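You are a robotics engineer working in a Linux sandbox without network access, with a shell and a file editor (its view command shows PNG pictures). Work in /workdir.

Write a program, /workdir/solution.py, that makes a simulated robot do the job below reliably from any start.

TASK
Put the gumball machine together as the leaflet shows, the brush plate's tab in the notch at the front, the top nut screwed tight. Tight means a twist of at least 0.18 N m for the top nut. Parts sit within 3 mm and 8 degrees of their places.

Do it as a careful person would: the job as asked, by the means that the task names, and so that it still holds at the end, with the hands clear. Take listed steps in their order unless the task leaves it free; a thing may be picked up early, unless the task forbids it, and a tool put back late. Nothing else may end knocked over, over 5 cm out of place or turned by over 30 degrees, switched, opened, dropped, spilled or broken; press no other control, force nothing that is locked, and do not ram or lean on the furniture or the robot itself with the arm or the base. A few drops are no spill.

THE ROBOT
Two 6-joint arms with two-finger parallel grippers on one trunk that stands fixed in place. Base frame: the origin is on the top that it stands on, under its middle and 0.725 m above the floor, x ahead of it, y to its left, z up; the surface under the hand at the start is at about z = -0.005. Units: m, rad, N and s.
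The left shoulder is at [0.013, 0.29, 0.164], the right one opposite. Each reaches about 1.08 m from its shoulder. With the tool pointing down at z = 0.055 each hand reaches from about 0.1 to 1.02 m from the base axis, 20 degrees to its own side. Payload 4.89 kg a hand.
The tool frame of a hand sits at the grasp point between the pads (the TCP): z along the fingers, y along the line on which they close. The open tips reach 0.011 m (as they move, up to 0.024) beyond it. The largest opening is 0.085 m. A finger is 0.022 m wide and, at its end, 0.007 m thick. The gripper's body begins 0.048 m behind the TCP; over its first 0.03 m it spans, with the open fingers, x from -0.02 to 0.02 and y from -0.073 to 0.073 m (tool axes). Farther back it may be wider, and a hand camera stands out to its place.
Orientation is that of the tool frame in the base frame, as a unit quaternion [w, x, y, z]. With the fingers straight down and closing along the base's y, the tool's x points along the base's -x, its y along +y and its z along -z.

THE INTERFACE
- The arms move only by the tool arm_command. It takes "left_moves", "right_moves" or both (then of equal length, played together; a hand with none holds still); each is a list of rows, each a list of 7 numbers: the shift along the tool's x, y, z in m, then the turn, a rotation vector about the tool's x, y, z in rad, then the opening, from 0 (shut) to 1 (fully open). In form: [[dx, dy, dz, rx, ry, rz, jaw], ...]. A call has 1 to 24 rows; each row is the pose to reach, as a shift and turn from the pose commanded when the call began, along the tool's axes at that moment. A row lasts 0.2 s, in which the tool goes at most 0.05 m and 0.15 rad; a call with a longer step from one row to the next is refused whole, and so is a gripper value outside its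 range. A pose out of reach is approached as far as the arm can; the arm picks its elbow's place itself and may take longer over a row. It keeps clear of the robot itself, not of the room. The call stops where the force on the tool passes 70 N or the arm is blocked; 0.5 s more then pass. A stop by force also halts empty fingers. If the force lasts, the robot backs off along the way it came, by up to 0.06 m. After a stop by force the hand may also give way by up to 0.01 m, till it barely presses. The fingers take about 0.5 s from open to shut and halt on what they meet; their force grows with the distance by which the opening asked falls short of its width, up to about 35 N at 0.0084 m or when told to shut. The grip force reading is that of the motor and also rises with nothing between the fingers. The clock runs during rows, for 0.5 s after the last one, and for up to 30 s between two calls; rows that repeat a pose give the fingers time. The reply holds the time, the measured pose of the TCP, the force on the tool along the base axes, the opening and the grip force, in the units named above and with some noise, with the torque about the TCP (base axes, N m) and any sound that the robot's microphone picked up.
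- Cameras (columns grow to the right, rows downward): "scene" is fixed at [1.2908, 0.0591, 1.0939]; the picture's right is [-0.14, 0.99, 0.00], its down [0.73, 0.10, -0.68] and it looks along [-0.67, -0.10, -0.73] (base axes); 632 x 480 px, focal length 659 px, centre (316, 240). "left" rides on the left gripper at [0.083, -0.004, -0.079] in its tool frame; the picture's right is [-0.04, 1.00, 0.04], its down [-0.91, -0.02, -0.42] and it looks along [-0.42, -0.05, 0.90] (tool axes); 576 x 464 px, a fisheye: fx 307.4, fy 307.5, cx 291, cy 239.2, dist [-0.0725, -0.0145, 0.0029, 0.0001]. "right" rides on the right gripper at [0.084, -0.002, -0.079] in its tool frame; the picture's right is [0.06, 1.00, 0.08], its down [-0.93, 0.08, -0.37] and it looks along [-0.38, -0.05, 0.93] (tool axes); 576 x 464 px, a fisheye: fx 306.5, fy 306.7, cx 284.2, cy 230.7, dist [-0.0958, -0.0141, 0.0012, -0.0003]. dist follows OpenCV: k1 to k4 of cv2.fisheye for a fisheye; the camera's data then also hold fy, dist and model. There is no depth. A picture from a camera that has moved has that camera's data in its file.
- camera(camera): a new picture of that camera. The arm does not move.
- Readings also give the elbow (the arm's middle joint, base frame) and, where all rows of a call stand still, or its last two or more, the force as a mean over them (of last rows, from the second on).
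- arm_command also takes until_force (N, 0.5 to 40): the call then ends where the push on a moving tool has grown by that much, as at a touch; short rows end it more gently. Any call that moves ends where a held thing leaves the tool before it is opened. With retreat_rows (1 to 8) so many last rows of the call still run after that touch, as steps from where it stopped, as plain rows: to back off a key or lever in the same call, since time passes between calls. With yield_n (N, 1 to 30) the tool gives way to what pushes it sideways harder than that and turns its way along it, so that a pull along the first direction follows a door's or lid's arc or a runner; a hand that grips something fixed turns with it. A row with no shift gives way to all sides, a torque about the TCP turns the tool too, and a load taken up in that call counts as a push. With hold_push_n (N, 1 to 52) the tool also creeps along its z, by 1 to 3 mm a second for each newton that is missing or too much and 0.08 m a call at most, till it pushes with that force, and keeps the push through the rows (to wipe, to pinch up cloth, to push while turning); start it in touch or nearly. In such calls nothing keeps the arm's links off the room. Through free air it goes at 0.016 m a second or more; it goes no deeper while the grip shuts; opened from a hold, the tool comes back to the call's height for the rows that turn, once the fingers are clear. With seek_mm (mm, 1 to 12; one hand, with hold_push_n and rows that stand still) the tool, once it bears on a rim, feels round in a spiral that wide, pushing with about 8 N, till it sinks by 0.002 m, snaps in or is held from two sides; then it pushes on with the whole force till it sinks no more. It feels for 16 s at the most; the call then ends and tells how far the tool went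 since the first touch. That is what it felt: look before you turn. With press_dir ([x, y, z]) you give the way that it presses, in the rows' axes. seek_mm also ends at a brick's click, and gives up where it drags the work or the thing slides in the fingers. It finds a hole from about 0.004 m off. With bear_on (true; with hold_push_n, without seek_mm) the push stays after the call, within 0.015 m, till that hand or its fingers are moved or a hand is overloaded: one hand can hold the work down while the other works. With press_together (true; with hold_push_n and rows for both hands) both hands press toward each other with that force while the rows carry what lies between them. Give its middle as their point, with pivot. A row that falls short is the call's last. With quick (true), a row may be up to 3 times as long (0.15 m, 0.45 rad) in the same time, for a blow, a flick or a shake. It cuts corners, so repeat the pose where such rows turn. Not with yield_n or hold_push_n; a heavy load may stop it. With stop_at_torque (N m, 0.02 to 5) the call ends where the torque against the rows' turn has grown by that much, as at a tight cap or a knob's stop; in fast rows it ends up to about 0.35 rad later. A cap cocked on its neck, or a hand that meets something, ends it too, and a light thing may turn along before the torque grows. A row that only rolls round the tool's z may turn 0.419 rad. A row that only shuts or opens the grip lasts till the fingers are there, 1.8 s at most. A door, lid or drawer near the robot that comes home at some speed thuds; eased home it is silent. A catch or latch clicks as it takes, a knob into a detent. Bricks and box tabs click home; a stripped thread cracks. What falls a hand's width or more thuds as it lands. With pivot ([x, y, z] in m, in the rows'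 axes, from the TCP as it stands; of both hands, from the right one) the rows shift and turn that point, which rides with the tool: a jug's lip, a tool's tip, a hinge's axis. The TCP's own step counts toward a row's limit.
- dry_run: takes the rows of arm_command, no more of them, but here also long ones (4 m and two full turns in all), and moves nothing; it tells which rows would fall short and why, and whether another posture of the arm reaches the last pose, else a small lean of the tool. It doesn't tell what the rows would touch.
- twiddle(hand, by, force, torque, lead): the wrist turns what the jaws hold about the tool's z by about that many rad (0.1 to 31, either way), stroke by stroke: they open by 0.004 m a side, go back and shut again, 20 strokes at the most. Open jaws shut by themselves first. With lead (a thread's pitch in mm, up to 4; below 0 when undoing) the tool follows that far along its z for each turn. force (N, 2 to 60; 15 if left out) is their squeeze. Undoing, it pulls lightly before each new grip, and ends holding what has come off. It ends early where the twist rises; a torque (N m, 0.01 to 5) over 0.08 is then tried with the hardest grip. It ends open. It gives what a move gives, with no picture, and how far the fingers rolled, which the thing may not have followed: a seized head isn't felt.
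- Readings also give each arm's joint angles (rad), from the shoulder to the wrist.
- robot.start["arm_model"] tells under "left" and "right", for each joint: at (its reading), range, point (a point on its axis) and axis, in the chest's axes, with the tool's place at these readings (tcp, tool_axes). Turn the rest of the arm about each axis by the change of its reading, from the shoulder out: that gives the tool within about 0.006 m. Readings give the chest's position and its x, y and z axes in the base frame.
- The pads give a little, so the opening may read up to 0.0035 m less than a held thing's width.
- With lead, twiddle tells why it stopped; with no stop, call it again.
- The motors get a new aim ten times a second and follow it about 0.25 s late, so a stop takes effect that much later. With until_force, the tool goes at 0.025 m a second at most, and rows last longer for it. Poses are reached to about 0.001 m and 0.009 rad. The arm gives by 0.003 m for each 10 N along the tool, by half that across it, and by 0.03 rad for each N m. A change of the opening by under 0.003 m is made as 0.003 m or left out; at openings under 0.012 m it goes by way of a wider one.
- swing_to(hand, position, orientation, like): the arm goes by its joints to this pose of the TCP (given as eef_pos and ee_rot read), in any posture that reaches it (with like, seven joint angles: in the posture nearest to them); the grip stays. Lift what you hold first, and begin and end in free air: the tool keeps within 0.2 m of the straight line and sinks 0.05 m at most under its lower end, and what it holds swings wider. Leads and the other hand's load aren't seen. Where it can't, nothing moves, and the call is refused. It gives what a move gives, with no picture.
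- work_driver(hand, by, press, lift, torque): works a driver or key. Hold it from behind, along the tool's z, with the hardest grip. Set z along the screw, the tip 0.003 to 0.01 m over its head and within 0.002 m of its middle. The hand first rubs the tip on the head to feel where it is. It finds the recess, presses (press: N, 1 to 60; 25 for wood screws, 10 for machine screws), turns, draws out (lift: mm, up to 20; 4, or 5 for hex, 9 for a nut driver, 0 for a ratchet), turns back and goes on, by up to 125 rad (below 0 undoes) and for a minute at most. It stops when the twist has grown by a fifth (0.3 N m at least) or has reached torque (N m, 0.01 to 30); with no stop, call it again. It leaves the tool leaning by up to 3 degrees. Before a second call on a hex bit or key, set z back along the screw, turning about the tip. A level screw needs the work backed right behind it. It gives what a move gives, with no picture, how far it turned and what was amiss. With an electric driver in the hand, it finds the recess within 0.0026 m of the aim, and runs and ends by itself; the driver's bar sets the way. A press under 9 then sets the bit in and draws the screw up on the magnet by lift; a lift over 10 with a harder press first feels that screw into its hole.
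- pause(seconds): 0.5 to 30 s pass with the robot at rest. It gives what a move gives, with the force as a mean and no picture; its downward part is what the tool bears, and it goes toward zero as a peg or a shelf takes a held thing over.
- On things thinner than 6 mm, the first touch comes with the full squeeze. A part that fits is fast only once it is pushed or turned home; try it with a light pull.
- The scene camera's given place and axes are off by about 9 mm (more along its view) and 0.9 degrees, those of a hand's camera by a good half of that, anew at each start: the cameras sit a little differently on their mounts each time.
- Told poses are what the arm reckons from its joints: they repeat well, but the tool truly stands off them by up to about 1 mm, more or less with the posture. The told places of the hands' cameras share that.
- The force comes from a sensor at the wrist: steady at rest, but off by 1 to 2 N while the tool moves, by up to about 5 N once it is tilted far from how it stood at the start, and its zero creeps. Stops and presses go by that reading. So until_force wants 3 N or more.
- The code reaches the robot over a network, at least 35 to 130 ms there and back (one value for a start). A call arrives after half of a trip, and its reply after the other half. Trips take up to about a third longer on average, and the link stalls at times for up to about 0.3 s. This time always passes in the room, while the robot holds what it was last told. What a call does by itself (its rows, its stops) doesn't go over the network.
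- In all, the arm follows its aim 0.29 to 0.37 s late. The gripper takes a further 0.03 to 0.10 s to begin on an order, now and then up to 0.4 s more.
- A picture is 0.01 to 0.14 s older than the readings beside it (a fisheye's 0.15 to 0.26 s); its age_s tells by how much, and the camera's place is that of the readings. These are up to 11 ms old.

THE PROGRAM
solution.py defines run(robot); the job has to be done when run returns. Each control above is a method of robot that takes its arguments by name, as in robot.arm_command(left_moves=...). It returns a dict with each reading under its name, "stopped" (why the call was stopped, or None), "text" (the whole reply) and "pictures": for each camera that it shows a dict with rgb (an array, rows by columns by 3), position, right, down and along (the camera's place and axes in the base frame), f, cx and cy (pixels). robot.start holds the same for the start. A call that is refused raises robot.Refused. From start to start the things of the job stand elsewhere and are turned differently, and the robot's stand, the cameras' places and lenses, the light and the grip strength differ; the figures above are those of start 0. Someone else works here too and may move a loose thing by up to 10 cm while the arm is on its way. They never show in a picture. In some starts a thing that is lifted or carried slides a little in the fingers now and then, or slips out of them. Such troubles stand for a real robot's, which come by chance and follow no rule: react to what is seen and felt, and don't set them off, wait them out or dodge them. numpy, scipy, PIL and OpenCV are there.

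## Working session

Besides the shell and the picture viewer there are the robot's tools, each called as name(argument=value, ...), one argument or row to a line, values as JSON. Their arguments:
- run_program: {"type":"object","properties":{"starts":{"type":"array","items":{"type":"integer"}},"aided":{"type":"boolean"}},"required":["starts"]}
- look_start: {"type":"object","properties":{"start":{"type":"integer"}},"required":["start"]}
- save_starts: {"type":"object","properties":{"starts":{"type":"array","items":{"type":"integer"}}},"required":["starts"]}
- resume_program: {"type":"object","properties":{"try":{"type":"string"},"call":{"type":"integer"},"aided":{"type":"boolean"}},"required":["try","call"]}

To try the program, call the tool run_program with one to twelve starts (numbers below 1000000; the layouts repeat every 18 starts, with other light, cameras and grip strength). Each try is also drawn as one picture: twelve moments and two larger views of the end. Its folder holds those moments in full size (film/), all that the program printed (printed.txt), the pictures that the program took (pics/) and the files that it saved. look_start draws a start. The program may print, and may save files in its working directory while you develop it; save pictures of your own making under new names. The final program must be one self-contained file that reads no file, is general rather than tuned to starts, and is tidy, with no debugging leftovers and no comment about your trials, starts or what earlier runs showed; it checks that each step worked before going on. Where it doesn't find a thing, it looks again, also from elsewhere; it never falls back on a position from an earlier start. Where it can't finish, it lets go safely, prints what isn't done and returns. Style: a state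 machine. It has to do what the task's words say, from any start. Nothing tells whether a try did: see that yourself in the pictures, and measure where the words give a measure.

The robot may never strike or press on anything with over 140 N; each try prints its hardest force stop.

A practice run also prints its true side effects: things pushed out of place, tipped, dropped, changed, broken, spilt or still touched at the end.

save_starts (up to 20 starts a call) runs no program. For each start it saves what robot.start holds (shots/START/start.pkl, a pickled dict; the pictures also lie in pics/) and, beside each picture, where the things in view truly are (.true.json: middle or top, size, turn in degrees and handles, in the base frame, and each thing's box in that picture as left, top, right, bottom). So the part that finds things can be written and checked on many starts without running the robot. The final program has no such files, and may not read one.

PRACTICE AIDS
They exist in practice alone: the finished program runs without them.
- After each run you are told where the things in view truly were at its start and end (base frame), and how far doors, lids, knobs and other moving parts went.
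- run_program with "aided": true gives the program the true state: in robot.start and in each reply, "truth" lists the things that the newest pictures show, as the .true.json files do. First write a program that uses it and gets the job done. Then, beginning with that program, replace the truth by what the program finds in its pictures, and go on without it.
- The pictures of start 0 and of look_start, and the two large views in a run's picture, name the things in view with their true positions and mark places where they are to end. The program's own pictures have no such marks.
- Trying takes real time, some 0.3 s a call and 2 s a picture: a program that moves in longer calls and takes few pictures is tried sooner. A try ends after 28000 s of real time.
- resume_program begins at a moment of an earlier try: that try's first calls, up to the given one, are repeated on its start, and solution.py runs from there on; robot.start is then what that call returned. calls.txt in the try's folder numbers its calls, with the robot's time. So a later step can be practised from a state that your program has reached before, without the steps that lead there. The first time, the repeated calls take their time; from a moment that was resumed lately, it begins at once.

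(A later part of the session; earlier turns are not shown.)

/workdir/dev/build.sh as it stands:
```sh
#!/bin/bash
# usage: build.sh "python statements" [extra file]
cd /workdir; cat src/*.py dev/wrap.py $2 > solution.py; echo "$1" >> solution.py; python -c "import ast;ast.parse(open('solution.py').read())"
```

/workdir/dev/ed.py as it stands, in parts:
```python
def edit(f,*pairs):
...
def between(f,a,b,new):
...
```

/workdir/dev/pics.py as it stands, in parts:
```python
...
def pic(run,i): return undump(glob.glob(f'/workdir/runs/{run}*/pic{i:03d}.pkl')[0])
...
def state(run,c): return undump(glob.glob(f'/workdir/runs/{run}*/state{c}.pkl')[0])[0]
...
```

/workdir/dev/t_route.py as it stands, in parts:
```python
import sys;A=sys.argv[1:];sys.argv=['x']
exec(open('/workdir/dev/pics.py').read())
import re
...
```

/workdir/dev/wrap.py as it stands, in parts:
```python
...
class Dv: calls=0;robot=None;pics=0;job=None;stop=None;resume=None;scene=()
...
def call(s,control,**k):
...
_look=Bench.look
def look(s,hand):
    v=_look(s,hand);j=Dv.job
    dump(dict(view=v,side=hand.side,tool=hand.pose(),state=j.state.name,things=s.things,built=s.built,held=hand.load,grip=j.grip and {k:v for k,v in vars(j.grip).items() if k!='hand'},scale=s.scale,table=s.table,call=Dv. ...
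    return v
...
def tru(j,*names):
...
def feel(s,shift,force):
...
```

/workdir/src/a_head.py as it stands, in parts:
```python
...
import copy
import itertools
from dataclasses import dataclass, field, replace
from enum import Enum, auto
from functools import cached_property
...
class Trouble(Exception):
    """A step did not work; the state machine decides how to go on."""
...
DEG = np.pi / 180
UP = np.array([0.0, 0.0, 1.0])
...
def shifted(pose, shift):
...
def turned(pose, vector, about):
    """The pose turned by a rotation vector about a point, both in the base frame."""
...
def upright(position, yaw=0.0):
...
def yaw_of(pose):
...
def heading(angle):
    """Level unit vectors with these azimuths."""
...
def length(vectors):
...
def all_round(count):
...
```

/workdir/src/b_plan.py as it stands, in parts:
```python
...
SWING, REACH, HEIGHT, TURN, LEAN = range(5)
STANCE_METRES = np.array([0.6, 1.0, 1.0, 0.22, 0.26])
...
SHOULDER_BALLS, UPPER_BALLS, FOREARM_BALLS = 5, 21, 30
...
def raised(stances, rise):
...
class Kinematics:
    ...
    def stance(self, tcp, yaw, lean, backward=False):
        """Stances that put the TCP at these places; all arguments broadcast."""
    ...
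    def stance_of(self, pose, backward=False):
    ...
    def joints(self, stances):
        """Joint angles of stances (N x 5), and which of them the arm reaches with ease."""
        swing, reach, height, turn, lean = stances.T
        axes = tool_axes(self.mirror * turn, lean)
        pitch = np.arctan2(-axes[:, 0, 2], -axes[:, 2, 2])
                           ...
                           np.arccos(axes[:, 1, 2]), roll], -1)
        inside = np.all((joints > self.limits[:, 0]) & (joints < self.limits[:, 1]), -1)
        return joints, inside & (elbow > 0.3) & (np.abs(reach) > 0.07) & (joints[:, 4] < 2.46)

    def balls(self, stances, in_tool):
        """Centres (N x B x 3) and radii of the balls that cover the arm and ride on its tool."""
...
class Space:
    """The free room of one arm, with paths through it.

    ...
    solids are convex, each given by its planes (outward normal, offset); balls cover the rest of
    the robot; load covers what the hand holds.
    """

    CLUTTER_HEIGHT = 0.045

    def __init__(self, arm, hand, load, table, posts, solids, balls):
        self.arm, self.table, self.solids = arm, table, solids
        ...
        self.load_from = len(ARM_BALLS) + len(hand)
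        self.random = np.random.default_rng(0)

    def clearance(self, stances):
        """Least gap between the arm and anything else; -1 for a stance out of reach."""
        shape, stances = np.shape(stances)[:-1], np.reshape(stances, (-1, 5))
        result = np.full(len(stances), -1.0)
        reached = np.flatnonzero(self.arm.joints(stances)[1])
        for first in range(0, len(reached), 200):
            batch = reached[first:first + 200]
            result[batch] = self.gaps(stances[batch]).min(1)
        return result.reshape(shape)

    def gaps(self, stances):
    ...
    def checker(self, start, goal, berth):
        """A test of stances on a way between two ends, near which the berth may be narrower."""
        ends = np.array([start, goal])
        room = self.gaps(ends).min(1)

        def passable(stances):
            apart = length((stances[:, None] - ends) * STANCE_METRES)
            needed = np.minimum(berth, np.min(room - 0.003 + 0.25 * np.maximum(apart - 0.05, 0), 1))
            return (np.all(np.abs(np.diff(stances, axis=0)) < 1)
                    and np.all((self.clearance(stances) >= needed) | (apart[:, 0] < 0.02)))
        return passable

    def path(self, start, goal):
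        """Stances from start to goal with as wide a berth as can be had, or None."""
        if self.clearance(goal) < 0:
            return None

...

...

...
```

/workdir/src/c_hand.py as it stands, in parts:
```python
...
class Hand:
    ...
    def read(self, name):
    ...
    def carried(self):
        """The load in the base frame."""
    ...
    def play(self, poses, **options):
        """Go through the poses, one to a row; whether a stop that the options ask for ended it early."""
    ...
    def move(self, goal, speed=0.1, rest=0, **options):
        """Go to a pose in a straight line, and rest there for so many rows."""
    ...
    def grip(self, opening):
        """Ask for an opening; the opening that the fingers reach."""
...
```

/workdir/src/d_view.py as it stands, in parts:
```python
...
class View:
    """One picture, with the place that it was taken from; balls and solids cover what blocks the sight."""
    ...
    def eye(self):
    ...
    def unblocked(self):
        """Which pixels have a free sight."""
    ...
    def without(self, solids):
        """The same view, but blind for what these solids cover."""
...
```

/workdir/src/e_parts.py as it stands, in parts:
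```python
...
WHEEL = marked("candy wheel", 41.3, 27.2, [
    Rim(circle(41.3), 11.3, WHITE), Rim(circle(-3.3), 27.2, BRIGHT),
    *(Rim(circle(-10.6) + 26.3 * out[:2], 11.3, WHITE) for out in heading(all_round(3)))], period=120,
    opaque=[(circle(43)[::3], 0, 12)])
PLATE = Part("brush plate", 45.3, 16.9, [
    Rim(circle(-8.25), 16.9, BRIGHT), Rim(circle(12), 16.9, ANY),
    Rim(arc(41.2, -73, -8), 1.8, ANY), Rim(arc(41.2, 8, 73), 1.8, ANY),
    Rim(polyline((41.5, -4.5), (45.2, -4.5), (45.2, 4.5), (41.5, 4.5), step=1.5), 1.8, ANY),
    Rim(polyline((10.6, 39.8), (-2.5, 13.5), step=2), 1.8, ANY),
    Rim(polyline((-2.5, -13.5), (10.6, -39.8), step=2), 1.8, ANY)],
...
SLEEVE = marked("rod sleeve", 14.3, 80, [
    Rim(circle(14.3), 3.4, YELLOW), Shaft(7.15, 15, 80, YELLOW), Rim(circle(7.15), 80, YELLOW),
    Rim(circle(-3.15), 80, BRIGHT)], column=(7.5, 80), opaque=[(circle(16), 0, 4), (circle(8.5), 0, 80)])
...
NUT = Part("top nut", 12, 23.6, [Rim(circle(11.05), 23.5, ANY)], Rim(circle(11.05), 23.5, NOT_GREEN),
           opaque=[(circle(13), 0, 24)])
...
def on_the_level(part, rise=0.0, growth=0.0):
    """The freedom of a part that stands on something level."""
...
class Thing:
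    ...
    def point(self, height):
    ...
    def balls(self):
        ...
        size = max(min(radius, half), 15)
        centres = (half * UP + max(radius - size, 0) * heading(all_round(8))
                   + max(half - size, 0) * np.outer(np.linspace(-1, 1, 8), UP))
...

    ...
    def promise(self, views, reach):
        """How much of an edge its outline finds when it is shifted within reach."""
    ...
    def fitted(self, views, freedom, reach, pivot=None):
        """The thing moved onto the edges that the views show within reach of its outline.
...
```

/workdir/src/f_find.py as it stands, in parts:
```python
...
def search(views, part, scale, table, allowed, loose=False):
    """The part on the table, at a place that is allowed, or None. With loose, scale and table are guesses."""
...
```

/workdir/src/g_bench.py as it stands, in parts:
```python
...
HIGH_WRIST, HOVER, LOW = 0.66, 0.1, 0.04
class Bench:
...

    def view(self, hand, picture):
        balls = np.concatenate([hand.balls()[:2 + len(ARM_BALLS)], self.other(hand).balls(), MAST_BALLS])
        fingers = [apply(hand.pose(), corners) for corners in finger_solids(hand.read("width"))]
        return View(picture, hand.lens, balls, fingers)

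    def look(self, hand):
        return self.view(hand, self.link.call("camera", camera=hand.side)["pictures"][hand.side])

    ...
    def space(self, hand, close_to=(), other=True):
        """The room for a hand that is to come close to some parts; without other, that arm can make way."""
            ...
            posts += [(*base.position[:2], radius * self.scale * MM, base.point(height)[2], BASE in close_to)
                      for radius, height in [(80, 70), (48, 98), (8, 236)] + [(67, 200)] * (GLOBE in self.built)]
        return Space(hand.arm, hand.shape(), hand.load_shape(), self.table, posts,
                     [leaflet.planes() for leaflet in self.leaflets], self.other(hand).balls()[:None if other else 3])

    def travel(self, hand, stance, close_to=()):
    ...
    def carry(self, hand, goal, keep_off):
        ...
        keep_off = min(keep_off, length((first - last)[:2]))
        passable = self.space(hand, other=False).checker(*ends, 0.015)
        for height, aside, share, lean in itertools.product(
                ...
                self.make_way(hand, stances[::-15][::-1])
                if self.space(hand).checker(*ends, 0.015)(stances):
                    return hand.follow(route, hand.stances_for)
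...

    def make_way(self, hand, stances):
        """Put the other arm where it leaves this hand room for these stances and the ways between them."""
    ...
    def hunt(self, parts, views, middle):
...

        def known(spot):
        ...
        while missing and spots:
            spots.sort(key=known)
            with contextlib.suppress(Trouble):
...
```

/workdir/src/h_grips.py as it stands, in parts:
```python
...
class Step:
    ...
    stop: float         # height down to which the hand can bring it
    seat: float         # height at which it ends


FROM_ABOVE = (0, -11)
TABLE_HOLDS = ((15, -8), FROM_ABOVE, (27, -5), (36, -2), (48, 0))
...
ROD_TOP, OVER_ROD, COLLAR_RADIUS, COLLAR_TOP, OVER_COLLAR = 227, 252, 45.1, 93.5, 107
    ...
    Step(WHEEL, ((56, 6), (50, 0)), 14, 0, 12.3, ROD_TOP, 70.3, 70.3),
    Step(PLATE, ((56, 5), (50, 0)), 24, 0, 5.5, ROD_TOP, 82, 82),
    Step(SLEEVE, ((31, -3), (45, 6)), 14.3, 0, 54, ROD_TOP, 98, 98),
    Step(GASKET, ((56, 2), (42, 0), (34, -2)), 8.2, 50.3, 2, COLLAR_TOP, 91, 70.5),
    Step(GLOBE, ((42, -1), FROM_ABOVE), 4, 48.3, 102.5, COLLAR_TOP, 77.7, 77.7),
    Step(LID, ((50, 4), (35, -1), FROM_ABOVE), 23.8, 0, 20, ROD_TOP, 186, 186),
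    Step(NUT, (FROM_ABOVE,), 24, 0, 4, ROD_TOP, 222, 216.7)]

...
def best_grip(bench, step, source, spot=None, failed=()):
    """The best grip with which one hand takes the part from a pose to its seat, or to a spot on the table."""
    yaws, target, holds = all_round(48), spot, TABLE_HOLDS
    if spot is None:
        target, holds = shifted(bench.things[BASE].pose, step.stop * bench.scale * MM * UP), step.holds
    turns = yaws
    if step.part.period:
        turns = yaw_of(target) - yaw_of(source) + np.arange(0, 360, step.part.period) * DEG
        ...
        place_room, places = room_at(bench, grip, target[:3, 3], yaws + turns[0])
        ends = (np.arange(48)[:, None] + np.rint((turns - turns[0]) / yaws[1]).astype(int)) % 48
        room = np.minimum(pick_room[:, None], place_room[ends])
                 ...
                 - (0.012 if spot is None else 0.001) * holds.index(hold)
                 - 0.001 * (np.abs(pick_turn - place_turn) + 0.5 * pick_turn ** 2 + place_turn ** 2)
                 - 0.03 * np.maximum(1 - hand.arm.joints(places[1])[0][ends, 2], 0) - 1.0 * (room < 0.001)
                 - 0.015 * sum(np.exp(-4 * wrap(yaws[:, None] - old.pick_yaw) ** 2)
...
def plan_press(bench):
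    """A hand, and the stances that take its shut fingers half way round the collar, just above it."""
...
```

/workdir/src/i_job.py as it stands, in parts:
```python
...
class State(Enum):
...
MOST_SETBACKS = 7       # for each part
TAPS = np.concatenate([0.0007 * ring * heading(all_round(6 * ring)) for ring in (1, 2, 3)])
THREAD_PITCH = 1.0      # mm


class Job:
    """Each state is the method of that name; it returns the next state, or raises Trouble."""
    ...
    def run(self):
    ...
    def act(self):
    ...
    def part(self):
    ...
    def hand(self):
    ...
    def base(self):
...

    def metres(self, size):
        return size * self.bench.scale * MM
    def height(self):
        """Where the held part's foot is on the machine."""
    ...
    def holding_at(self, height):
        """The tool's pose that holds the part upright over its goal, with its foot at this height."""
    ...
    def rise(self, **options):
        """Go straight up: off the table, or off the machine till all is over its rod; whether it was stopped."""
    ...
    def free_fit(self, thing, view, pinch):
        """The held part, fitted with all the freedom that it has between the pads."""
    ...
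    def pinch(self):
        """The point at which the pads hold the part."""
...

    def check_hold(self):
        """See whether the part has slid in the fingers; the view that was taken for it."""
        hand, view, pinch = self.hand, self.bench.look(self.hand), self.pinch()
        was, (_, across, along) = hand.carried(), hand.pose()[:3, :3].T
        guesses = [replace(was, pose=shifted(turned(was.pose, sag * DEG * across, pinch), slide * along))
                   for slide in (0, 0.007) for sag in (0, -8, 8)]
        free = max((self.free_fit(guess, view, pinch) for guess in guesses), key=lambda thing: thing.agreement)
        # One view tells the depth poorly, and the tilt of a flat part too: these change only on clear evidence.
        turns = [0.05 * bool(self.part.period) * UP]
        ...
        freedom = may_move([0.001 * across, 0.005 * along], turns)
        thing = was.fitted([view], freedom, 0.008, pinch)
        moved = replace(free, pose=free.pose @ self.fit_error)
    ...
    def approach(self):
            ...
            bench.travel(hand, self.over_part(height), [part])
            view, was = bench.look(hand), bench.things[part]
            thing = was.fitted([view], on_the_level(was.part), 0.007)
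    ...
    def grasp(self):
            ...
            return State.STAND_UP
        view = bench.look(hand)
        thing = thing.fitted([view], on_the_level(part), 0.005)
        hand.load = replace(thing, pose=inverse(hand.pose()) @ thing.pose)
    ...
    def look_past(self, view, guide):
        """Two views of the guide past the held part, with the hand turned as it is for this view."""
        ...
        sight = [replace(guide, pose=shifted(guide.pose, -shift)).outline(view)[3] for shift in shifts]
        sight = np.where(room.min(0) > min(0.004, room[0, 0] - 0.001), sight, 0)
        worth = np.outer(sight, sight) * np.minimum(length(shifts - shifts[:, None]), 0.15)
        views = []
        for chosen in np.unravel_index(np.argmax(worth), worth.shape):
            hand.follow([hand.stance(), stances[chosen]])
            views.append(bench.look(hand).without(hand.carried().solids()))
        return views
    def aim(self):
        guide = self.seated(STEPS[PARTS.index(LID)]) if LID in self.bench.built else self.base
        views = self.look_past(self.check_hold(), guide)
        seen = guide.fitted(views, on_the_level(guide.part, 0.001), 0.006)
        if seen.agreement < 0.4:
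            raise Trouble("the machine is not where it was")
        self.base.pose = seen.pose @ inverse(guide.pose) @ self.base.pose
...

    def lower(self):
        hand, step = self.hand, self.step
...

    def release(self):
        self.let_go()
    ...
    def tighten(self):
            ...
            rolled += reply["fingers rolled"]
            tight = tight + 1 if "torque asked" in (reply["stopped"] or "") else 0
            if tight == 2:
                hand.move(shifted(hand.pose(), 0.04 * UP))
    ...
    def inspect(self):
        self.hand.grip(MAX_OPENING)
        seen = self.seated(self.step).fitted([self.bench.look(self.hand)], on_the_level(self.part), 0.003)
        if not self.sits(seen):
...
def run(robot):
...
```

View /tmp/v.png

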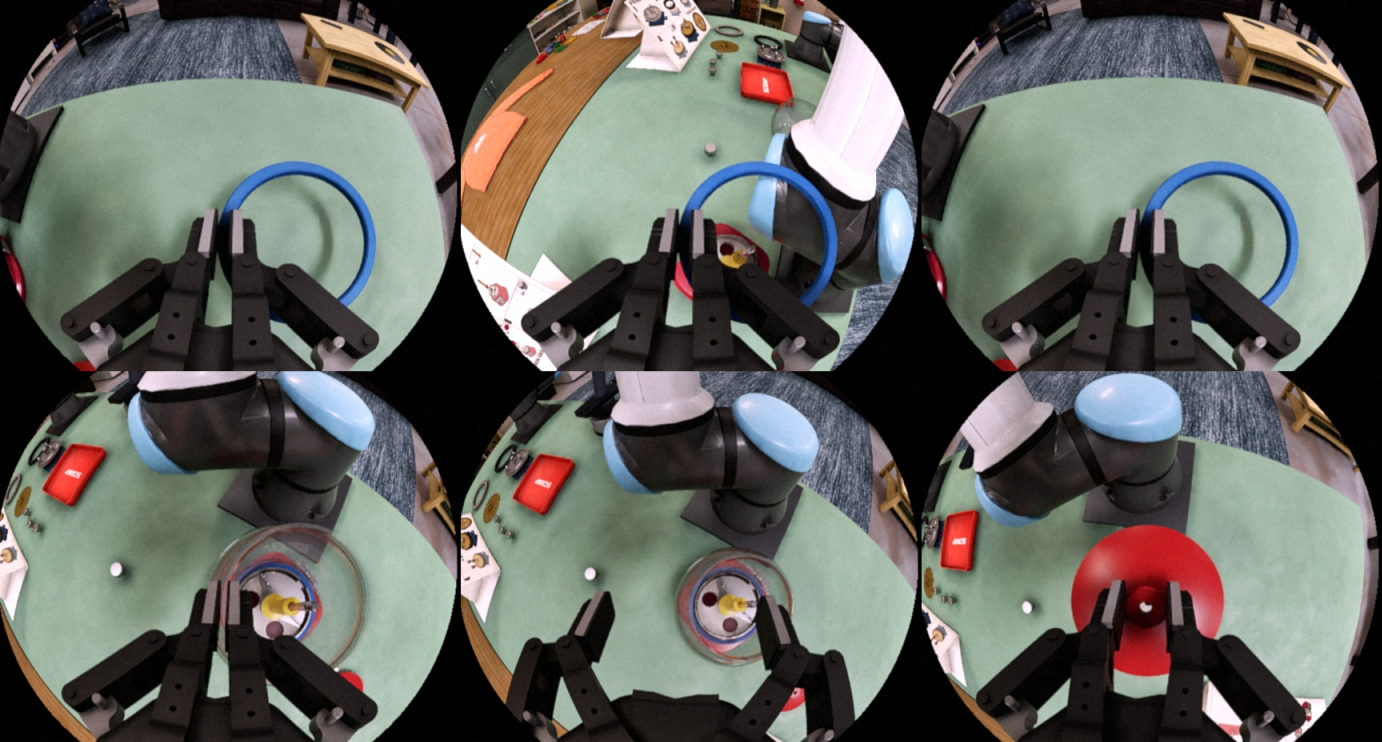

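```bash
cd /workdir && cat > /tmp/t2.py <<'E'
import sys;sys.argv=['x']
exec(open('/workdir/dev/pics.py').read())
j=state('035_start8',35);b=j.bench;hand=b.hands[0]
print({p.name:t.position for p,t in b.things.items()},hand.arm.shoulder,b.scale)
sp=b.space(hand)
st=np.array([(s*DEG,.35,.66,0,0) for s in range(-100,181,10)])
g=sp.gaps(st)
for s,r in zip(st,g): print(round(s[0]/DEG),(r[:10]*1e3).round(),r.argmin(),round(r.min()*1e3))
j=state('035_start0',sorted(int(f.split('state')[-1][:-4]) for f in glob.glob('/workdir/runs/035_start0/state*.pkl'))[-2]);b=j.bench;hand=j.hand
print(j.state,j.way_back[0][:3,3],j.way_back[1]/DEG)
j.spot,yaw=j.way_back;j.grip=replace(j.grip,place_yaw=yaw)
goal=hand.arm.stance_of(j.holding_at(LOW/j.metres(1)));sp=b.space(hand);D=np.array([1/DEG,1,1,1/DEG,1/DEG])
print(hand.stance()*D,goal*D,sp.clearance(hand.stance()),sp.clearance(goal),sp.gaps(goal[None]).argmin(),hand.arm.joints(goal[None]))
E
python /tmp/t2.py
```

```text
{'base': array([ 0.265 ,  0.4734, -0.0104]), 'candy wheel': array([ 0.1604,  0.651 , -0.0104]), 'lid': array([ 0.3408,  0.6851, -0.0104]), 'gasket': array([ 0.1586,  0.8455, -0.0104]), 'globe': array([ 0.1589,  0.1473, -0.0104]), 'rod sleeve': array([ 0.259 ,  0.8503, -0.0104]), 'brush plate': array([ 0.1992,  0.2986, -0.0104]), 'top nut': array([ 0.3434,  0.2397, -0.0104])} [0.06   0.42   0.1639] 1.0293744637242805
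-100 [408. 594. 730. 836. 937. 475. 561. 162. 183. 205.] 45 -1
-90 [408. 604. 745. 854. 957. 475. 561. 162. 183. 205.] 45 -14
-80 [408. 609. 752. 846. 908. 475. 561. 162. 183. 205.] 52 -9
-70 [408. 608. 725. 768. 817. 475. 561. 162. 183. 205.] 52 36
-60 [408. 603. 659. 685. 719. 475. 561. 162. 183. 205.] 52 101
-50 [408. 593. 592. 599. 616. 475. 561. 162. 183. 205.] 46 117
-40 [408. 564. 525. 512. 511. 475. 561. 162. 183. 205.] 46 117
-30 [408. 527. 461. 427. 407. 475. 561. 162. 183. 205.] 46 117
-20 [408. 495. 403. 347. 307. 475. 561. 162. 181. 201.] 46 117
-10 [408. 468. 353. 277. 218. 429. 501. 144. 164. 184.] 46 117
0 [408. 447. 314. 223. 147. 370. 443. 130. 150. 170.] 46 117
10 [408. 434. 290. 188. 101. 328. 401. 119. 139. 159.] 4 101
20 [408. 417. 282. 176.  85. 306. 376. 113. 132. 152.] 4 85
30 [408. 384. 290. 188. 101. 306. 370. 110. 129. 148.] 4 101
40 [408. 353. 315. 223. 147. 326. 383. 112. 129. 147.] 7 112
50 [408. 324. 298. 278. 219. 366. 414. 118. 133. 150.] 46 117
60 [408. 298. 255. 239. 236. 413. 440. 118. 128. 140.] 46 117
70 [408. 276. 219. 179. 159. 316. 343.  93. 104. 117.] 7 93
80 [408. 260. 178. 124.  93. 223. 248.  69.  80.  93.] 7 69
90 [408. 248. 149.  83.  -0. 141. 161.  47.  57.  71.] 4 0
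100 [408. 243. 135.  47. -62.  79.  91.  28.  38.  52.] 4 -62
110 [408. 243. 136.  48. -59.  56.  55.  16.  24.  38.] 4 -59
120 [408. 249. 151.  88.   6.  79.  65.  15.  21.  32.] 4 6
130 [408. 261. 181. 128.  97. 140. 118.  25.  28.  36.] 7 25
140 [408. 278. 223. 184. 165. 223. 196.  44.  43.  48.] 8 43
150 [408. 300. 258. 243. 241. 316. 288.  66.  64.  66.] 8 64
160 [408. 326. 301. 299. 309. 412. 384.  90.  87.  88.] 8 87
170 [408. 355. 350. 363. 384. 475. 481. 114. 111. 111.] 9 111
180 [408. 387. 403. 430. 418. 475. 561. 138. 135. 135.] 46 117
State.RECOVER [ 0.3581  0.0093 -0.0051] 75.0
[-71.5697   0.6177   0.2589 -91.8183  53.3048] [-11.9736   0.3886   0.2064  86.224   53.3358] -1.0 0.028529147560009082 57 (array([[0.209 , 0.295 , 2.411 , 2.6178, 0.6428, 1.4607]]), array([ True]))
```

```bash
cd /workdir && grep -A22 -E "^--- 386 " runs/035_start4/replies.txt | cut -c1-200; grep -n "joints(" src/*.py
```

```text
--- 386 twiddle {'hand': 'right', 'by': 15, 'torque': 0.28, 'lead': 1.0}
time: 848.0
left_eef_pos: [0.3783, 0.1441, 0.4168]
left_ee_rot: [0.002, 0.208, 0.978, 0.001]
left_force: [0.1, 0.6, -0.6]
left_mean force: [0.11, 0.33, -0.4]
left_moment: [-0.07, 0.01, 0.0]
left_width: 0.0368
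left_grasp_force: 0.1
left_joint angles: [0.393, -0.202, 0.0, 1.573, 1.375, 1.574, -0.026]
left_elbow: [-0.0219, 0.446, 0.58]
right_eef_pos: [0.6264, -0.2462, 0.2544]
right_ee_rot: [-0.001, -0.126, 0.992, 0.003]
right_force: [0.5, 0.5, 0.9]
right_mean force: [0.58, 0.53, 1.11]
right_moment: [-0.06, 0.04, -0.01]
right_width: 0.038
right_grasp_force: 0.0
right_joint angles: [0.066, 0.223, 0.0, 1.557, 1.778, 1.564, -0.187]
right_elbow: [0.1541, -0.407, 0.5779]
chest position: [0.0002, -0.0001, 0.1641]
chest axes: [[1.0, 0.0, 0.0], [0.0, 1.0, 0.0], [0.0, 0.0, 1.0]]
fingers rolled: 1.78
src/b_plan.py:107:    def joints(self, stances):
src/b_plan.py:127:        joints, _ = self.joints(stances)
src/b_plan.py:172:        reached = np.flatnonzero(self.arm.joints(stances)[1])
src/c_hand.py:41:    def joints(self):
src/c_hand.py:46:                   key=lambda stance: abs(wrap(self.arm.mirror * stance[SWING] - self.joints()[0])))
src/c_hand.py:123:                       like=np.insert(self.arm.joints(stance[None])[0][0], 2, 0).tolist())
src/g_bench.py:120:            hand.follow([start, *upward[hand.arm.joints(upward)[1]][-1:], high])
src/h_grips.py:97:                 - 0.03 * np.maximum(1 - hand.arm.joints(places[1])[0][ends, 2], 0) - 1.0 * (room < 0.001)
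```

```bash
cd /workdir && cat > /tmp/e.py <<'E'
exec(open('/workdir/dev/ed.py').read())
edit('b_plan.py',
('"""Joint angles of stances (N x 5), and which of them the arm reaches with ease."""','"""Joint angles of stances (N x 5), and their ease: how far within the arm\'s range they lie."""'),
('''        inside = np.all((joints > self.limits[:, 0]) & (joints < self.limits[:, 1]), -1)
        return joints, inside & (elbow > 0.3) & (np.abs(reach) > 0.07) & (joints[:, 4] < 2.46)
''','''        inside = np.min(np.minimum(joints - self.limits[:, 0], self.limits[:, 1] - joints), -1)
        return joints, np.min([inside, elbow - 0.3, np.abs(reach) - 0.06, 2.47 - joints[:, 4]], 0)
'''),
('''    the robot; load covers what the hand holds.
''','''    the robot; load covers what the hand holds; swing is where the arm stands now.
'''),
('def __init__(self, arm, hand, load, table, posts, solids, balls):','def __init__(self, arm, swing, hand, load, table, posts, solids, balls):'),
('''        self.random = np.random.default_rng(0)
''','''        self.random = np.random.default_rng(0)
        self.swings = [self.last_swing(swing, sense) for sense in (-1, 1)]

    def last_swing(self, swing, sense):
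        """How far the arm can swing before its shoulder meets something."""
        stances = np.outer(swing + sense * all_round(120), np.eye(5)[SWING]) + (0, 0.4, 0.6, 0, 0)
        gaps = self.gaps(stances)[:, :SHOULDER_BALLS].min(1)
        return stances[np.append(np.flatnonzero(gaps < min(0.004, gaps[0] - 0.001)), -1)[0], SWING]
'''),
('''        """Least gap between the arm and anything else; -1 for a stance out of reach."""
        shape, stances = np.shape(stances)[:-1], np.reshape(stances, (-1, 5))
        result = np.full(len(stances), -1.0)
        reached = np.flatnonzero(self.arm.joints(stances)[1])
''','''        """The least of the arm's ease and its gaps to anything else."""
        shape, stances = np.shape(stances)[:-1], np.reshape(stances, (-1, 5))
        result = np.where(np.searchsorted(self.swings, stances[:, SWING]) == 1, self.arm.joints(stances)[1], -1)
        reached = np.flatnonzero(result > -0.1)
'''),
('result[batch] = self.gaps(stances[batch]).min(1)','result[batch] = np.minimum(result[batch], self.gaps(stances[batch]).min(1))'),
('''        room = self.gaps(ends).min(1)

        def passable(stances):
            apart = length((stances[:, None] - ends) * STANCE_METRES)
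            needed = np.minimum(berth, np.min(room - 0.003 + 0.25 * np.maximum(apart - 0.05, 0), 1))
            return (np.all(np.abs(np.diff(stances, axis=0)) < 1)
                    and np.all((self.clearance(stances) >= needed) | (apart[:, 0] < 0.02)))
''','''        room = self.clearance(ends)

        def passable(stances):
            apart = length((stances[:, None] - ends) * STANCE_METRES)
            needed = np.where(apart < 0.05, room, np.maximum(room, 0) + 0.25 * (apart - 0.05)).min(1) - 0.003
            return (np.all(np.abs(np.diff(stances, axis=0)) < 1)
                    and np.all((self.clearance(stances) >= np.minimum(berth, needed)) | (apart[:, 0] < 0.02)))
'''),
('''        if self.clearance(goal) < 0:
''','''        if self.clearance(goal) < -0.05 or self.gaps(goal[None]).min() < 0:
'''))
edit('e_parts.py',
('''        centres = (half * UP + max(radius - size, 0)''','''        centres = (max(half, size) * UP + max(radius - size, 0)'''))
edit('g_bench.py',
('''    def view(self, hand, picture):
''','''    def view(self, hand, picture, close=False):
        """With close, the view is of what is at the fingers: the arms can only be behind that."""
'''),
('return View(picture, hand.lens, balls, fingers)','return View(picture, hand.lens, balls[:0 if close else None], fingers)'),
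('''    def look(self, hand):
        return self.view(hand, self.link.call("camera", camera=hand.side)["pictures"][hand.side])''','''    def look(self, hand, close=False):
        return self.view(hand, self.link.call("camera", camera=hand.side)["pictures"][hand.side], close)'''),
('(8, 236)','(8, 232)'),
('return Space(hand.arm, hand.shape(),','return Space(hand.arm, hand.stance()[SWING], hand.shape(),'),
('passable = self.space(hand, other=False).checker(*ends, 0.015)','passable = self.space(hand, other=False).checker(*ends, 0.012)'),
('if self.space(hand).checker(*ends, 0.015)(stances)','if self.space(hand).checker(*ends, 0.012)(stances)'),
('hand.arm.joints(upward)[1]]','hand.arm.joints(upward)[1] > 0]'),
('spots.sort(key=known)','spots.sort(key=lambda spot: known(spot) + 15 * length(spot - middle))'))
edit('h_grips.py',
('''    seat: float         # height at which it ends
''','''    seat: float         # height at which it ends
    push: float = 7     # N, with which it is slid down its guide
    flats: int = 0      # how many there are round the place of the grip; between them the part rolls
'''),
('5.5, ROD_TOP, 82, 82)','5.5, ROD_TOP, 82, 82, push=4, flats=12)'),
('COLLAR_TOP, 91, 70.5)','COLLAR_TOP, 91, 70.5, push=4)'),
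('COLLAR_TOP, 77.7, 77.7)','COLLAR_TOP, 77.7, 77.7, push=4)'),
('ROD_TOP, 222, 216.7)','ROD_TOP, 222, 216.7, push=4)'),
('yaws, target, holds = all_round(48), spot, TABLE_HOLDS','yaws, target, holds = yaw_of(source) + all_round(48), spot, TABLE_HOLDS'),
('''np.rint((turns - turns[0]) / yaws[1])''','''np.rint((turns - turns[0]) / (yaws[1] - yaws[0]))'''),
('''    turns = yaws
''','''    turns = all_round(48)
'''),
('''                 - 0.001 * (np.abs(pick_turn - place_turn) + 0.5 * pick_turn ** 2 + place_turn ** 2)
''','''                 - 0.001 * (3 * np.abs(pick_turn - place_turn) + 0.5 * pick_turn ** 2 + place_turn ** 2)
                 - 0.025 * np.abs(np.sin(step.flats * all_round(48)[:, None] / 2))
'''))
edit('i_job.py',
('''TAPS = np.concatenate([0.0007 * ring * heading(all_round(6 * ring)) for ring in (1, 2, 3)])
''',''),
('''    def check_hold(self):''','''    def best_turned(self, thing, view):
        spins = np.arange(-21, 22, 3) * DEG if self.part.period else [0]
        return max((replace(thing, pose=thing.pose @ upright((0, 0, 0), spin)) for spin in spins),
                   key=lambda guess: guess.promise([view], 0.001))

    def check_hold(self):'''),
('''self.hand, self.bench.look(self.hand), self.pinch()''','''self.hand, self.look(), self.pinch()'''),
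('''slide * along))
                   for slide in (0, 0.007) for sag in (0, -8, 8)]
        free = max((self.free_fit(guess, view, pinch) for guess in guesses), key=lambda thing: thing.agreement)
''','''-slide * UP))
                   for slide in (0, 0.005, 0.011) for sag in (0, -8, 8)]
        free = max((self.free_fit(self.best_turned(guess, view), view, pinch) for guess in guesses),
                   key=lambda thing: thing.agreement)
'''),
('thing = was.fitted([view], freedom, 0.008, pinch)','thing = self.best_turned(was, view).fitted([view], freedom, 0.008, pinch)'),
('''    def metres(self, size):''','''    def look(self):
        return self.bench.look(self.hand, close=True)

    def metres(self, size):'''),
('view, was = bench.look(hand), bench.things[part]','view, was = self.look(), bench.things[part]'),
('''        view = bench.look(hand)
        thing = thing.fitted''','''        view = self.look()
        thing = thing.fitted'''),
('views.append(bench.look(hand).without(','views.append(self.look().without('),
('fitted([self.bench.look(self.hand)], on_the_level(self.part), 0.003)','fitted([self.look()], on_the_level(self.part), 0.003)'),
('''        views = self.look_past(self.check_hold(), guide)
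        seen = guide.fitted(views, on_the_level(guide.part, 0.001), 0.006)
        if seen.agreement < 0.4:
''','''        view = self.check_hold()
        self.rise()
        seen = guide.fitted(self.look_past(view, guide), on_the_level(guide.part, 0.001), 0.006)
        if seen.seen and seen.agreement < 0.4:
'''),
('''sight = np.where(room.min(0) > min(0.004, room[0, 0] - 0.001), sight, 0)
        worth = np.outer(sight, sight) * np.minimum(length(shifts - shifts[:, None]), 0.15)
        views = []
        for chosen in np.unravel_index(np.argmax(worth), worth.shape):
''','''sight = np.where(room.min(0) > min(0.004, room[0, 0] - 0.001), sight, 0)
        worth = np.outer(sight, sight) * np.clip(length(shifts - shifts[:, None]), 0.01, 0.15)
        views = []
        for chosen in np.unravel_index(np.argmax(worth), worth.shape) if worth.any() else ():
'''),
('''            tight = tight + 1 if "torque asked" in (reply["stopped"] or "") else 0
''','''            tight = tight + 1 if twist_reached(reply["stopped"] or "", torque) > 0.21 else 0
'''),
('''class Job:''','''def twist_reached(stopped, asked):
    """The torque that a twiddle came to, by why it stopped."""
    told = re.search(r"at about ([0-9.]+) N m", stopped)
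    return float(told[1]) if told else asked * ("torque asked" in stopped)


class Job:'''))
between('i_job.py','    def lower(self):','    def release(self):','''    def taps(self):
        """Poses just above the place where the part has met something, from which it may go past that."""
        pose, axis, poses = shifted(self.hand.pose(), 0.002 * UP), self.hand.carried().position, []
        for ring in (1, 2):
            if self.part is PLATE:
                poses += [turned(pose, sense * ring * 2 * DEG * UP, axis) for sense in (1, -1)]
            poses += [shifted(pose, 0.0008 * ring * out) for out in heading(all_round(5 * ring))]
        return [pose] + poses

    def lower(self):
        hand, step = self.hand, self.step
        while self.height() > step.entry + 9:
            if hand.move(self.holding_at(max(self.height() - 100, step.entry + 6)), 0.025, until_force=6):
                raise Trouble(f"the {self.part.name} met something above its guide")
        self.check_hold()
        line = self.holding_at(step.entry + 4)
        hand.move(line, rest=1)
        deepest, taps = np.inf, []
        while True:
            way = (line - hand.pose())[:3, 3] * (1, 1, 0) - self.metres(min(self.height() - step.stop + 6, 45)) * UP
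            touched = hand.feel(way, step.push)
            if self.height() < step.stop - 4.5:
                raise Trouble(f"the {self.part.name} met nothing at its seat")
            if touched and self.height() < step.stop + (2.5 if self.part is NUT else 4):
                return State.SCREW if self.part is NUT else State.RELEASE
            if touched:
                if self.height() < deepest - 2:
                    deepest, taps = self.height(), self.taps()
                if not taps:
                    raise Trouble(f"the {self.part.name} does not go down to its seat")
                line = taps.pop(0)
                hand.move(line, rest=1)

''')
edit('a_head.py',('import itertools\n','import itertools\nimport re\n'))
E
python /tmp/e.py && sed -i 's/^def look(s,hand):/def look(s,hand,close=False):/; s/v=_look(s,hand);/v=_look(s,hand,close);/' dev/wrap.py && cat > dev/t_hold.py <<'E'
import sys;A=sys.argv[1:];sys.argv=['x']
exec(open('/workdir/dev/pics.py').read())
def hold_at(run,i,load=None):
    p=pic(run,i);cs=sorted(int(f.split('state')[-1][:-4]) for f in glob.glob(f'/workdir/runs/{run}*/state*.pkl'))
    j=state(run,max(c for c in cs if c<p['call']) if p['state']!='GRASP' else min(c for c in cs if c>=p['call']));Dv.job=j;Dv.pics=i+1
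    j.bench.link.readings=p['readings'];j.hand.load=load or p['held'];v=p['view'];v.balls=v.balls[:0];v.clear=v.unblocked()
    j.look=lambda:v
    t=time.time()
    try: j.check_hold()
    except Trouble as e: print(e)
    return j
if A:
    load=None
    for i in A[1:]:
        j=hold_at(A[0],int(i.strip('+')),load if '+' in i else None);load=j.hand.load
E
time python dev/t_hold.py 035_start0 26 +27 +30 +31 +32 +35 +36 +37 45 +46 +49 +50; python dev/t_hold.py 035_start8 61 62; python dev/t_hold.py 035_start10 17 25 46
```

```text
    hold pic 26 agree 0.68 free 0.74 slide [-0.   0.1 -0.1] turn [-0.3  0.   0.2] 
    SLID pic 27 agree 0.62 free 0.64 slide [-2.3  0.2  2. ] turn [-1.4 -0.9  1. ] 
    SLID pic 30 agree 0.69 free 0.73 slide [-1.  -0.7 -3. ] turn [-9.5  1.   3.3] 
    hold pic 31 agree 0.69 free 0.75 slide [-0.   0.4 -0. ] turn [ 0. -0. -0.] 
    hold pic 32 agree 0.73 free 0.75 slide [ 0.  -0.1  0.1] turn [-1.4  0.1  1. ] 
    SLID pic 35 agree 0.70 free 0.76 slide [ 0.7 -0.1 -1. ] turn [-0.1 -3.1  1.1] 
    hold pic 36 agree 0.67 free 0.74 slide [0.  0.1 0. ] turn [-0.  0.  0.] 
    SLID pic 37 agree 0.75 free 0.75 slide [-2.3 -0.6 -1. ] turn [-0.1  9.  -0.1] 
    hold pic 45 agree 0.82 free 0.81 slide [ 0. -0.  0.] turn [-0.1  0.   0.1] 
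    SLID pic 46 agree 0.67 free 0.70 slide [ 0.7 -0.4 -0.6] turn [-2.  -3.3 -2.3] 
    SLID pic 49 agree 0.68 free 0.73 slide [-0.   0.6  0.5] turn [ 6.7 -0.5 -5. ] 
    hold pic 50 agree 0.68 free 0.74 slide [ 0.  -0.1  0.4] turn [-0.2  0.   0.1] 
    hold pic 61 agree 0.76 free 0.81 slide [0.  1.2 0.1] turn [ 0.  0. -0.] 
    SLID pic 62 agree 0.73 free 0.78 slide [0.  1.6 0.9] turn [0. 0. 0.] 
    SLID pic 17 agree 0.69 free 0.99 slide [-7.1 -0.  10.1] turn [ 0.  -0.4  0.3] 
    SLID pic 25 agree 0.93 free 0.93 slide [-0.   0.3 -0.3] turn [ 3.2 -0.  -2.7] 
    SLID pic 46 agree 0.62 free 0.64 slide [-3.8  0.6  3.5] turn [1.6 1.6 0.2] 
real	0m6.526s
user	0m6.444s
sys	0m0.239s
```

```bash
cd /workdir && python dev/t_route.py 035_start0 035_start4 2>&1 | cut -c1-150; cat > /tmp/p1.py <<'E'
def press(self):
        hand, stances = plan_press(self.bench)
        self.grip.hand, poses, tops = hand, [hand.arm.pose(stance) for stance in stances], [OVER_COLLAR, 98]
        hand.grip(0)
        self.bench.make_way(hand, [raised(stances[0], 0.16), *stances[::5]])
        self.bench.travel(hand, raised(stances[0], 0.16))
        hand.move(poses[0], rest=1)
        for force in (14,17,22,26,32,32,39,39):
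            hand.feel(self.metres(tops[-1] - 4 - force / 3 - OVER_COLLAR) * UP, force)
            tops.append(OVER_COLLAR + (hand.pose()[2, 3] - poses[0][2, 3]) / self.metres(1))
            hand.move(poses[0])
            if force>20: print(force,'seat centre',self.base.point(70.5+3.7)[2]);tru(self,'gasket','base')
            hand.play(poses + poses[-1:])
            poses.reverse()
        self.rise()
        return State.INSPECT
Job.press=press
def probe(j):
    j.state=j.act();j.bench.built=[WHEEL,PLATE,SLEEVE];j.run()
E
dev/build.sh "Dv.stop=(6,'CHOOSE')" /tmp/p1.py
```

```text
035_start0 44 candy wheel turn [ 2. -3.] [38 37 37 37 37 31 31 38 68 89 82 76 76 80 52 28 17 22] [61 61 61 61 61 59 59 59 59 46 46 46 46 59 59 59 59 6
035_start0 77 brush plate turn [ 14. 117.] [ 25  26  25  15 -73  -7  -7  -7  -7  -7  -7  -7  -7   2  13  26  17  24] [63 63 62 42 42 36 36 33 33 33 47
035_start0 285 brush plate turn [ 88. -92.] [ 27  27  17   0 -25   7   7  35  53  53  53  53  53  43  37  26  17  24] [63 64 50 45 45 49 49 61 47 47 4
035_start4 64 candy wheel turn [ -15. -118.] [ 37  -6 -12   8 -47 -77 -77 -68 -55 -35  10  55  55  57  52  28  18  23] [62 39 45 49 33 37 37 35 34 36 
035_start4 100 brush plate turn [ 107. -129.] [   8 -300 -300 -300 -300  -33  -33    4   19   34   51   73   73   58   52   27   18   25] [14 13 13 38
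035_start4 135 rod sleeve turn [-116. -167.] [ 28  28  28  28  28  28  28  35  67 100 104 109 109  85  61  39  22  18] [59 59 59 59 59 59 59 57 57 56 
035_start4 191 gasket turn [ -86. -115.] [ 36  18  10  21  31  25  25  38  69  89 104 108 108  79  48  23  18  31] [61 39 39 39 45 33 33 62 62 47 45 4
035_start4 241 globe turn [-41. -41.] [ 28  28  28  28  28  22  22  37  60  96 102 110 110  84  53  28  12   9] [62 62 62 62 62 42 42 45 45 45 64 10 1
035_start4 272 lid turn [ 41. -33.] [37 37 32 28 26 25 25 31 37 40 43 44 44 49 48 24 18 29] [59 60 10 10  9  9  9  9  9  9  9  9  9  9 60 60 60 60] 57
035_start4 362 top nut turn [-3. -4.] [ 37  37  27  15  15 -13 -13 -13 -13  15  34  67  67  57  49  30  21  18] [57 57 33 33 33 48 48 48 50 52 56 56 5
```

run_program(
  starts=[26,40],
  aided=true,
)

```text
start 26: the program ran to its end; ended at 464 s after 214 calls; force stops 0; side effects: none; picture: runs/036_start26/film.png
truly, at the start (base frame, m): candy wheel middle [0.16, 0.651, 0.004], turned -121.0 degrees; brush plate middle [0.198, 0.315, -0.001], turned -176.0 degrees; rod sleeve middle [0.257, 0.852, 0.031], turned -130.0 degrees; gasket middle [0.159, 0.846, -0.006], turned -106.0 degrees; globe middle [0.158, 0.148, 0.049], turned -172.0 degrees; gumball machine lid middle [0.34, 0.686, 0.006], turned 154.0 degrees; top nut middle [0.342, 0.241, 0.002], turned 68.0 degrees; thumb nut middle [0.404, -0.049, 0.004], turned 157.0 degrees; thumb nut middle [0.415, -0.099, 0.004], turned -180.0 degrees; thumb nut middle [0.406, -0.164, 0.004], turned 179.0 degrees; scrap tray middle [0.241, -0.058, 0.004], turned -83.0 degrees; leaflet middle [0.593, -0.246, 0.122], turned -91.0 degrees; leaflet middle [0.568, 0.791, 0.122], turned -104.0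 degrees
truly, at the end (base frame, m): candy wheel middle [0.16, 0.651, 0.004], turned -121.0 degrees; brush plate middle [0.198, 0.315, -0.001], turned -176.0 degrees; rod sleeve middle [0.257, 0.852, 0.031], turned -130.0 degrees; gasket middle [0.265, 0.474, 0.067], turned -75.0 degrees; globe middle [0.165, 0.147, 0.049], turned -169.0 degrees; gumball machine lid middle [0.34, 0.686, 0.006], turned 154.0 degrees; top nut middle [0.342, 0.241, 0.002], turned 68.0 degrees; scrap tray middle [0.241, -0.058, 0.004], turned -83.0 degrees
l 169 t 366 real 368] 4 RECOVER
[call 169 t 366 real 368] 4 SET_DOWN
    route planner
    hold pic 33 agree 0.36 free 0.28 slide [0. 0. 0.] turn [0. 0. 0.] true-est [ 8. -0. 14.]
    feel False h -7.6 df [ 0.  -0.1 -0.2]
SET_DOWN: the globe met no table
[call 174 t 384 real 393] 4 RECOVER
[call 175 t 387 real 397] 4 SET_DOWN
    route [[0.16, 0.15, 0.03, -1.05], [0.16, 0.15, 0.03, -1.05]]
    hold pic 34 agree 0.36 free 0.26 slide [0. 0. 0.] turn [0. 0. 0.] true-est [ 8.  0. 14.]
    feel False h -7.4 df [ 0.8 -0.7  0.6]
SET_DOWN: the globe met no table
[call 179 t 394 real 407] 4 RECOVER
[call 180 t 397 real 411] 4 SET_DOWN
    route [[0.16, 0.15, 0.03, -1.04], [0.16, 0.15, 0.03, -1.05]]
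    hold pic 35 agree 0.36 free 0.30 slide [0. 0. 0.] turn [0. 0. 0.] true-est [ 7.  0. 14.]
    feel False h -8.2 df [-0.6 -0.4  0. ]
SET_DOWN: the globe met no table
[call 184 t 405 real 421] 4 RECOVER
[call 185 t 408 real 425] 4 SET_DOWN
    route [[0.16, 0.15, 0.03, -1.05], [0.16, 0.15, 0.03, -1.05]]
    hold pic 36 agree 0.36 free 0.27 slide [0. 0. 0.] turn [0. 0. 0.] true-est [ 7.  0. 14.]
    feel False h -7.8 df [0.2 0.5 0. ]
SET_DOWN: the globe met no table
[call 189 t 415 real 435] 4 RECOVER
[call 190 t 418 real 439] 4 SET_DOWN
    route [[0.16, 0.15, 0.03, -1.05], [0.16, 0.15, 0.03, -1.05]]
    hold pic 37 agree 0.36 free 0.28 slide [0. 0. 0.] turn [0. 0. 0.] true-est [ 7. -0. 13.]
    feel False h -7.5 df [ 0.   0.1 -0.3]
SET_DOWN: the globe met no table
[call 194 t 426 real 451] 4 RECOVER
[call 195 t 428 real 455] 4 SET_DOWN
    route [[0.16, 0.15, 0.03, -1.05], [0.16, 0.15, 0.03, -1.05]]
    hold pic 38 agree 0.36 free 0.26 slide [0. 0. 0.] turn [0. 0. 0.] true-est [ 7. -0. 13.]
    feel False h -7.4 df [ 0.7 -0.2 -0.6]
SET_DOWN: the globe met no table
[call 199 t 436 real 465] 4 RECOVER
[call 200 t 439 real 468] 4 SET_DOWN
    route [[0.16, 0.15, 0.03, -1.04], [0.16, 0.15, 0.03, -1.05]]
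    hold pic 39 agree 0.36 free 0.29 slide [0. 0. 0.] turn [0. 0. 0.] true-est [ 7. -0. 13.]
    feel False h -8.0 df [-0.3  0.5  0. ]
SET_DOWN: the globe met no table
[call 204 t 446 real 479] 4 RECOVER
[call 205 t 449 real 482] 4 SET_DOWN
    route [[0.16, 0.15, 0.03, -1.05], [0.16, 0.15, 0.03, -1.05]]
    hold pic 40 agree 0.36 free 0.28 slide [0. 0. 0.] turn [0. 0. 0.] true-est [ 6. -1. 13.]
    feel False h -7.7 df [0.2 0.2 0.8]
SET_DOWN: the globe met no table
[call 209 t 456 real 492] 4 FINISH
    feel False h -5.4 df [ 0.1  0.  -0.6]
not fitted: globe, lid, top nut

start 40: the program ran to its end; ended at 526 s after 287 calls; force stops 0; side effects: none; picture: runs/036_start40/film.png
truly, at the start (base frame, m): candy wheel middle [0.716, -0.394, 0.008], turned -66.0 degrees; brush plate middle [0.785, -0.167, 0.003], turned -48.0 degrees; rod sleeve middle [0.495, -0.259, 0.036], turned -133.0 degrees; gasket middle [0.699, -0.649, -0.002], turned 154.0 degrees; globe middle [0.542, 0.045, 0.054], turned -3.0 degrees; gumball machine lid middle [0.555, -0.48, 0.01], turned -31.0 degrees; top nut middle [0.689, -0.059, 0.006], turned 88.0 degrees; gumball machine base middle [0.63, -0.251, 0.113], turned 41.0 degrees; thumb nut middle [0.503, 0.286, 0.007], turned -40.0 degrees; thumb nut middle [0.529, 0.345, 0.007], turned -26.0 degrees
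truly, at the end (base frame, m): candy wheel middle [0.716, -0.394, 0.008], turned -66.0 degrees; brush plate middle [0.785, -0.167, 0.003], turned -48.0 degrees; rod sleeve middle [0.495, -0.259, 0.036], turned -133.0 degrees; gasket middle [0.625, -0.246, 0.072], turned -166.0 degrees; globe middle [0.623, -0.246, 0.137], turned -35.0 degrees; gumball machine lid middle [0.624, -0.246, 0.206], turned -15.0 degrees; top nut middle [0.689, -0.059, 0.006], turned 88.0 degrees; gumball machine base middle [0.629, -0.25, 0.113], turned 41.0 degrees
0.3  0.4] yaw -0.4 true-est [ 0.  1. -2.] yaw 0
    hold pic 48 agree 0.76 free 0.77 slide [ 0.  -0.1  0.4] turn [-0. -0. -0.] true-est [-3.  3. -0.]
[call 184 t 388 real 399] 5 LOWER
    hold pic 49 agree 0.76 free 0.77 slide [-0.  -0.  -0.2] turn [0. 0. 0.] true-est [-3.  2. -0.]
    feel True h 209.9 df [ 0.5 -1.5  0.6]
    feel True h 209.7 df [ 2.2 -1.6  1.1]
    feel True h 209.7 df [ 0.6 -0.6  1.6]
    feel True h 210.0 df [ 0.4 -1.4  0.8]
    feel True h 210.1 df [ 1.5 -0.6  1.3]
    feel True h 209.5 df [ 1.2 -0.7  1. ]
    feel True h 209.5 df [2.9 0.4 1.5]
    feel True h 208.2 df [ 1.8 -0.6  0.8]
    feel True h 208.8 df [ 1.7 -1.7  1.8]
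    feel True h 209.7 df [ 1.9 -1.7  1.8]
    feel True h 211.1 df [ 1.4 -0.6  0.6]
    feel True h 211.1 df [ 0.9 -0.9 -0.1]
    feel True h 209.8 df [ 0.5 -0.1 -0.2]
    feel True h 210.6 df [1.2 0.4 1.7]
    feel True h 209.5 df [2.3 0.8 1.6]
    feel True h 209.0 df [1.7 0.  1. ]
    feel True h 207.5 df [2.  0.2 1.6]
    feel True h 207.9 df [ 0.8 -0.1  1.4]
    feel True h 201.5 df [ 3.1 -1.1 -0.6]
    feel True h 200.0 df [-2.1 -2.   1.1]
    feel True h 198.7 df [-0.4 -0.8  1.2]
    feel True h 198.4 df [-1.3  1.2  0.7]
    feel True h 198.2 df [-2.   2.2  1.5]
    feel True h 198.6 df [-0.9  1.2  1.6]
    feel True h 198.2 df [-2.3  1.1  1.3]
    feel True h 197.8 df [-2.1 -0.3  2.2]
    feel True h 197.4 df [-1.5  0.4  2.8]
    feel True h 197.7 df [0.  2.3 1.9]
    feel True h 197.8 df [ 0.5 -1.5  3. ]
    feel True h 198.3 df [-0.2 -1.4  2.7]
    feel True h 197.8 df [-1.1  0.2  2.6]
    feel True h 197.2 df [0.9 2.1 1.6]
    feel True h 197.0 df [-1.2 -0.5  1.2]
    feel True h 196.5 df [0.3 1.1 1.1]
    feel True h 196.5 df [-0.1  0.4  1.8]
    feel True h 196.3 df [-1.6  0.9  1.7]
    feel True h 195.9 df [-1.5 -1.9  1.7]
    feel True h 195.9 df [-0.7 -0.8  1.6]
    feel True h 196.2 df [0.3 0.4 2. ]
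    feel True h 195.6 df [ 0.7 -0.3  2.3]
    feel True h 194.9 df [-0.7  1.1  1. ]
    feel True h 195.5 df [0.4 0.  1.4]
    feel True h 195.7 df [-0.2  0.   2.5]
    feel True h 196.0 df [-3.1  1.8  3.6]
    feel True h 195.7 df [1.1 1.  2.2]
    feel True h 194.1 df [-0.7 -0.8  2.2]
    feel True h 190.4 df [-1.8 -0.9 -0.6]
    feel True h 188.4 df [-3.1 -0.7  1.9]
[call 282 t 519 real 692] 5 RELEASE
[call 285 t 524 real 700] 5 INSPECT
    fit lid pic 50 agree 0.77 seen 1.00 shift [-2.2  1.1  0. ] yaw 0.0 true-est [ 1. -0. -1.]
[call 287 t 525 real 702] 5 NEXT
[call 287 t 525 real 702] 6 CHOOSE
```

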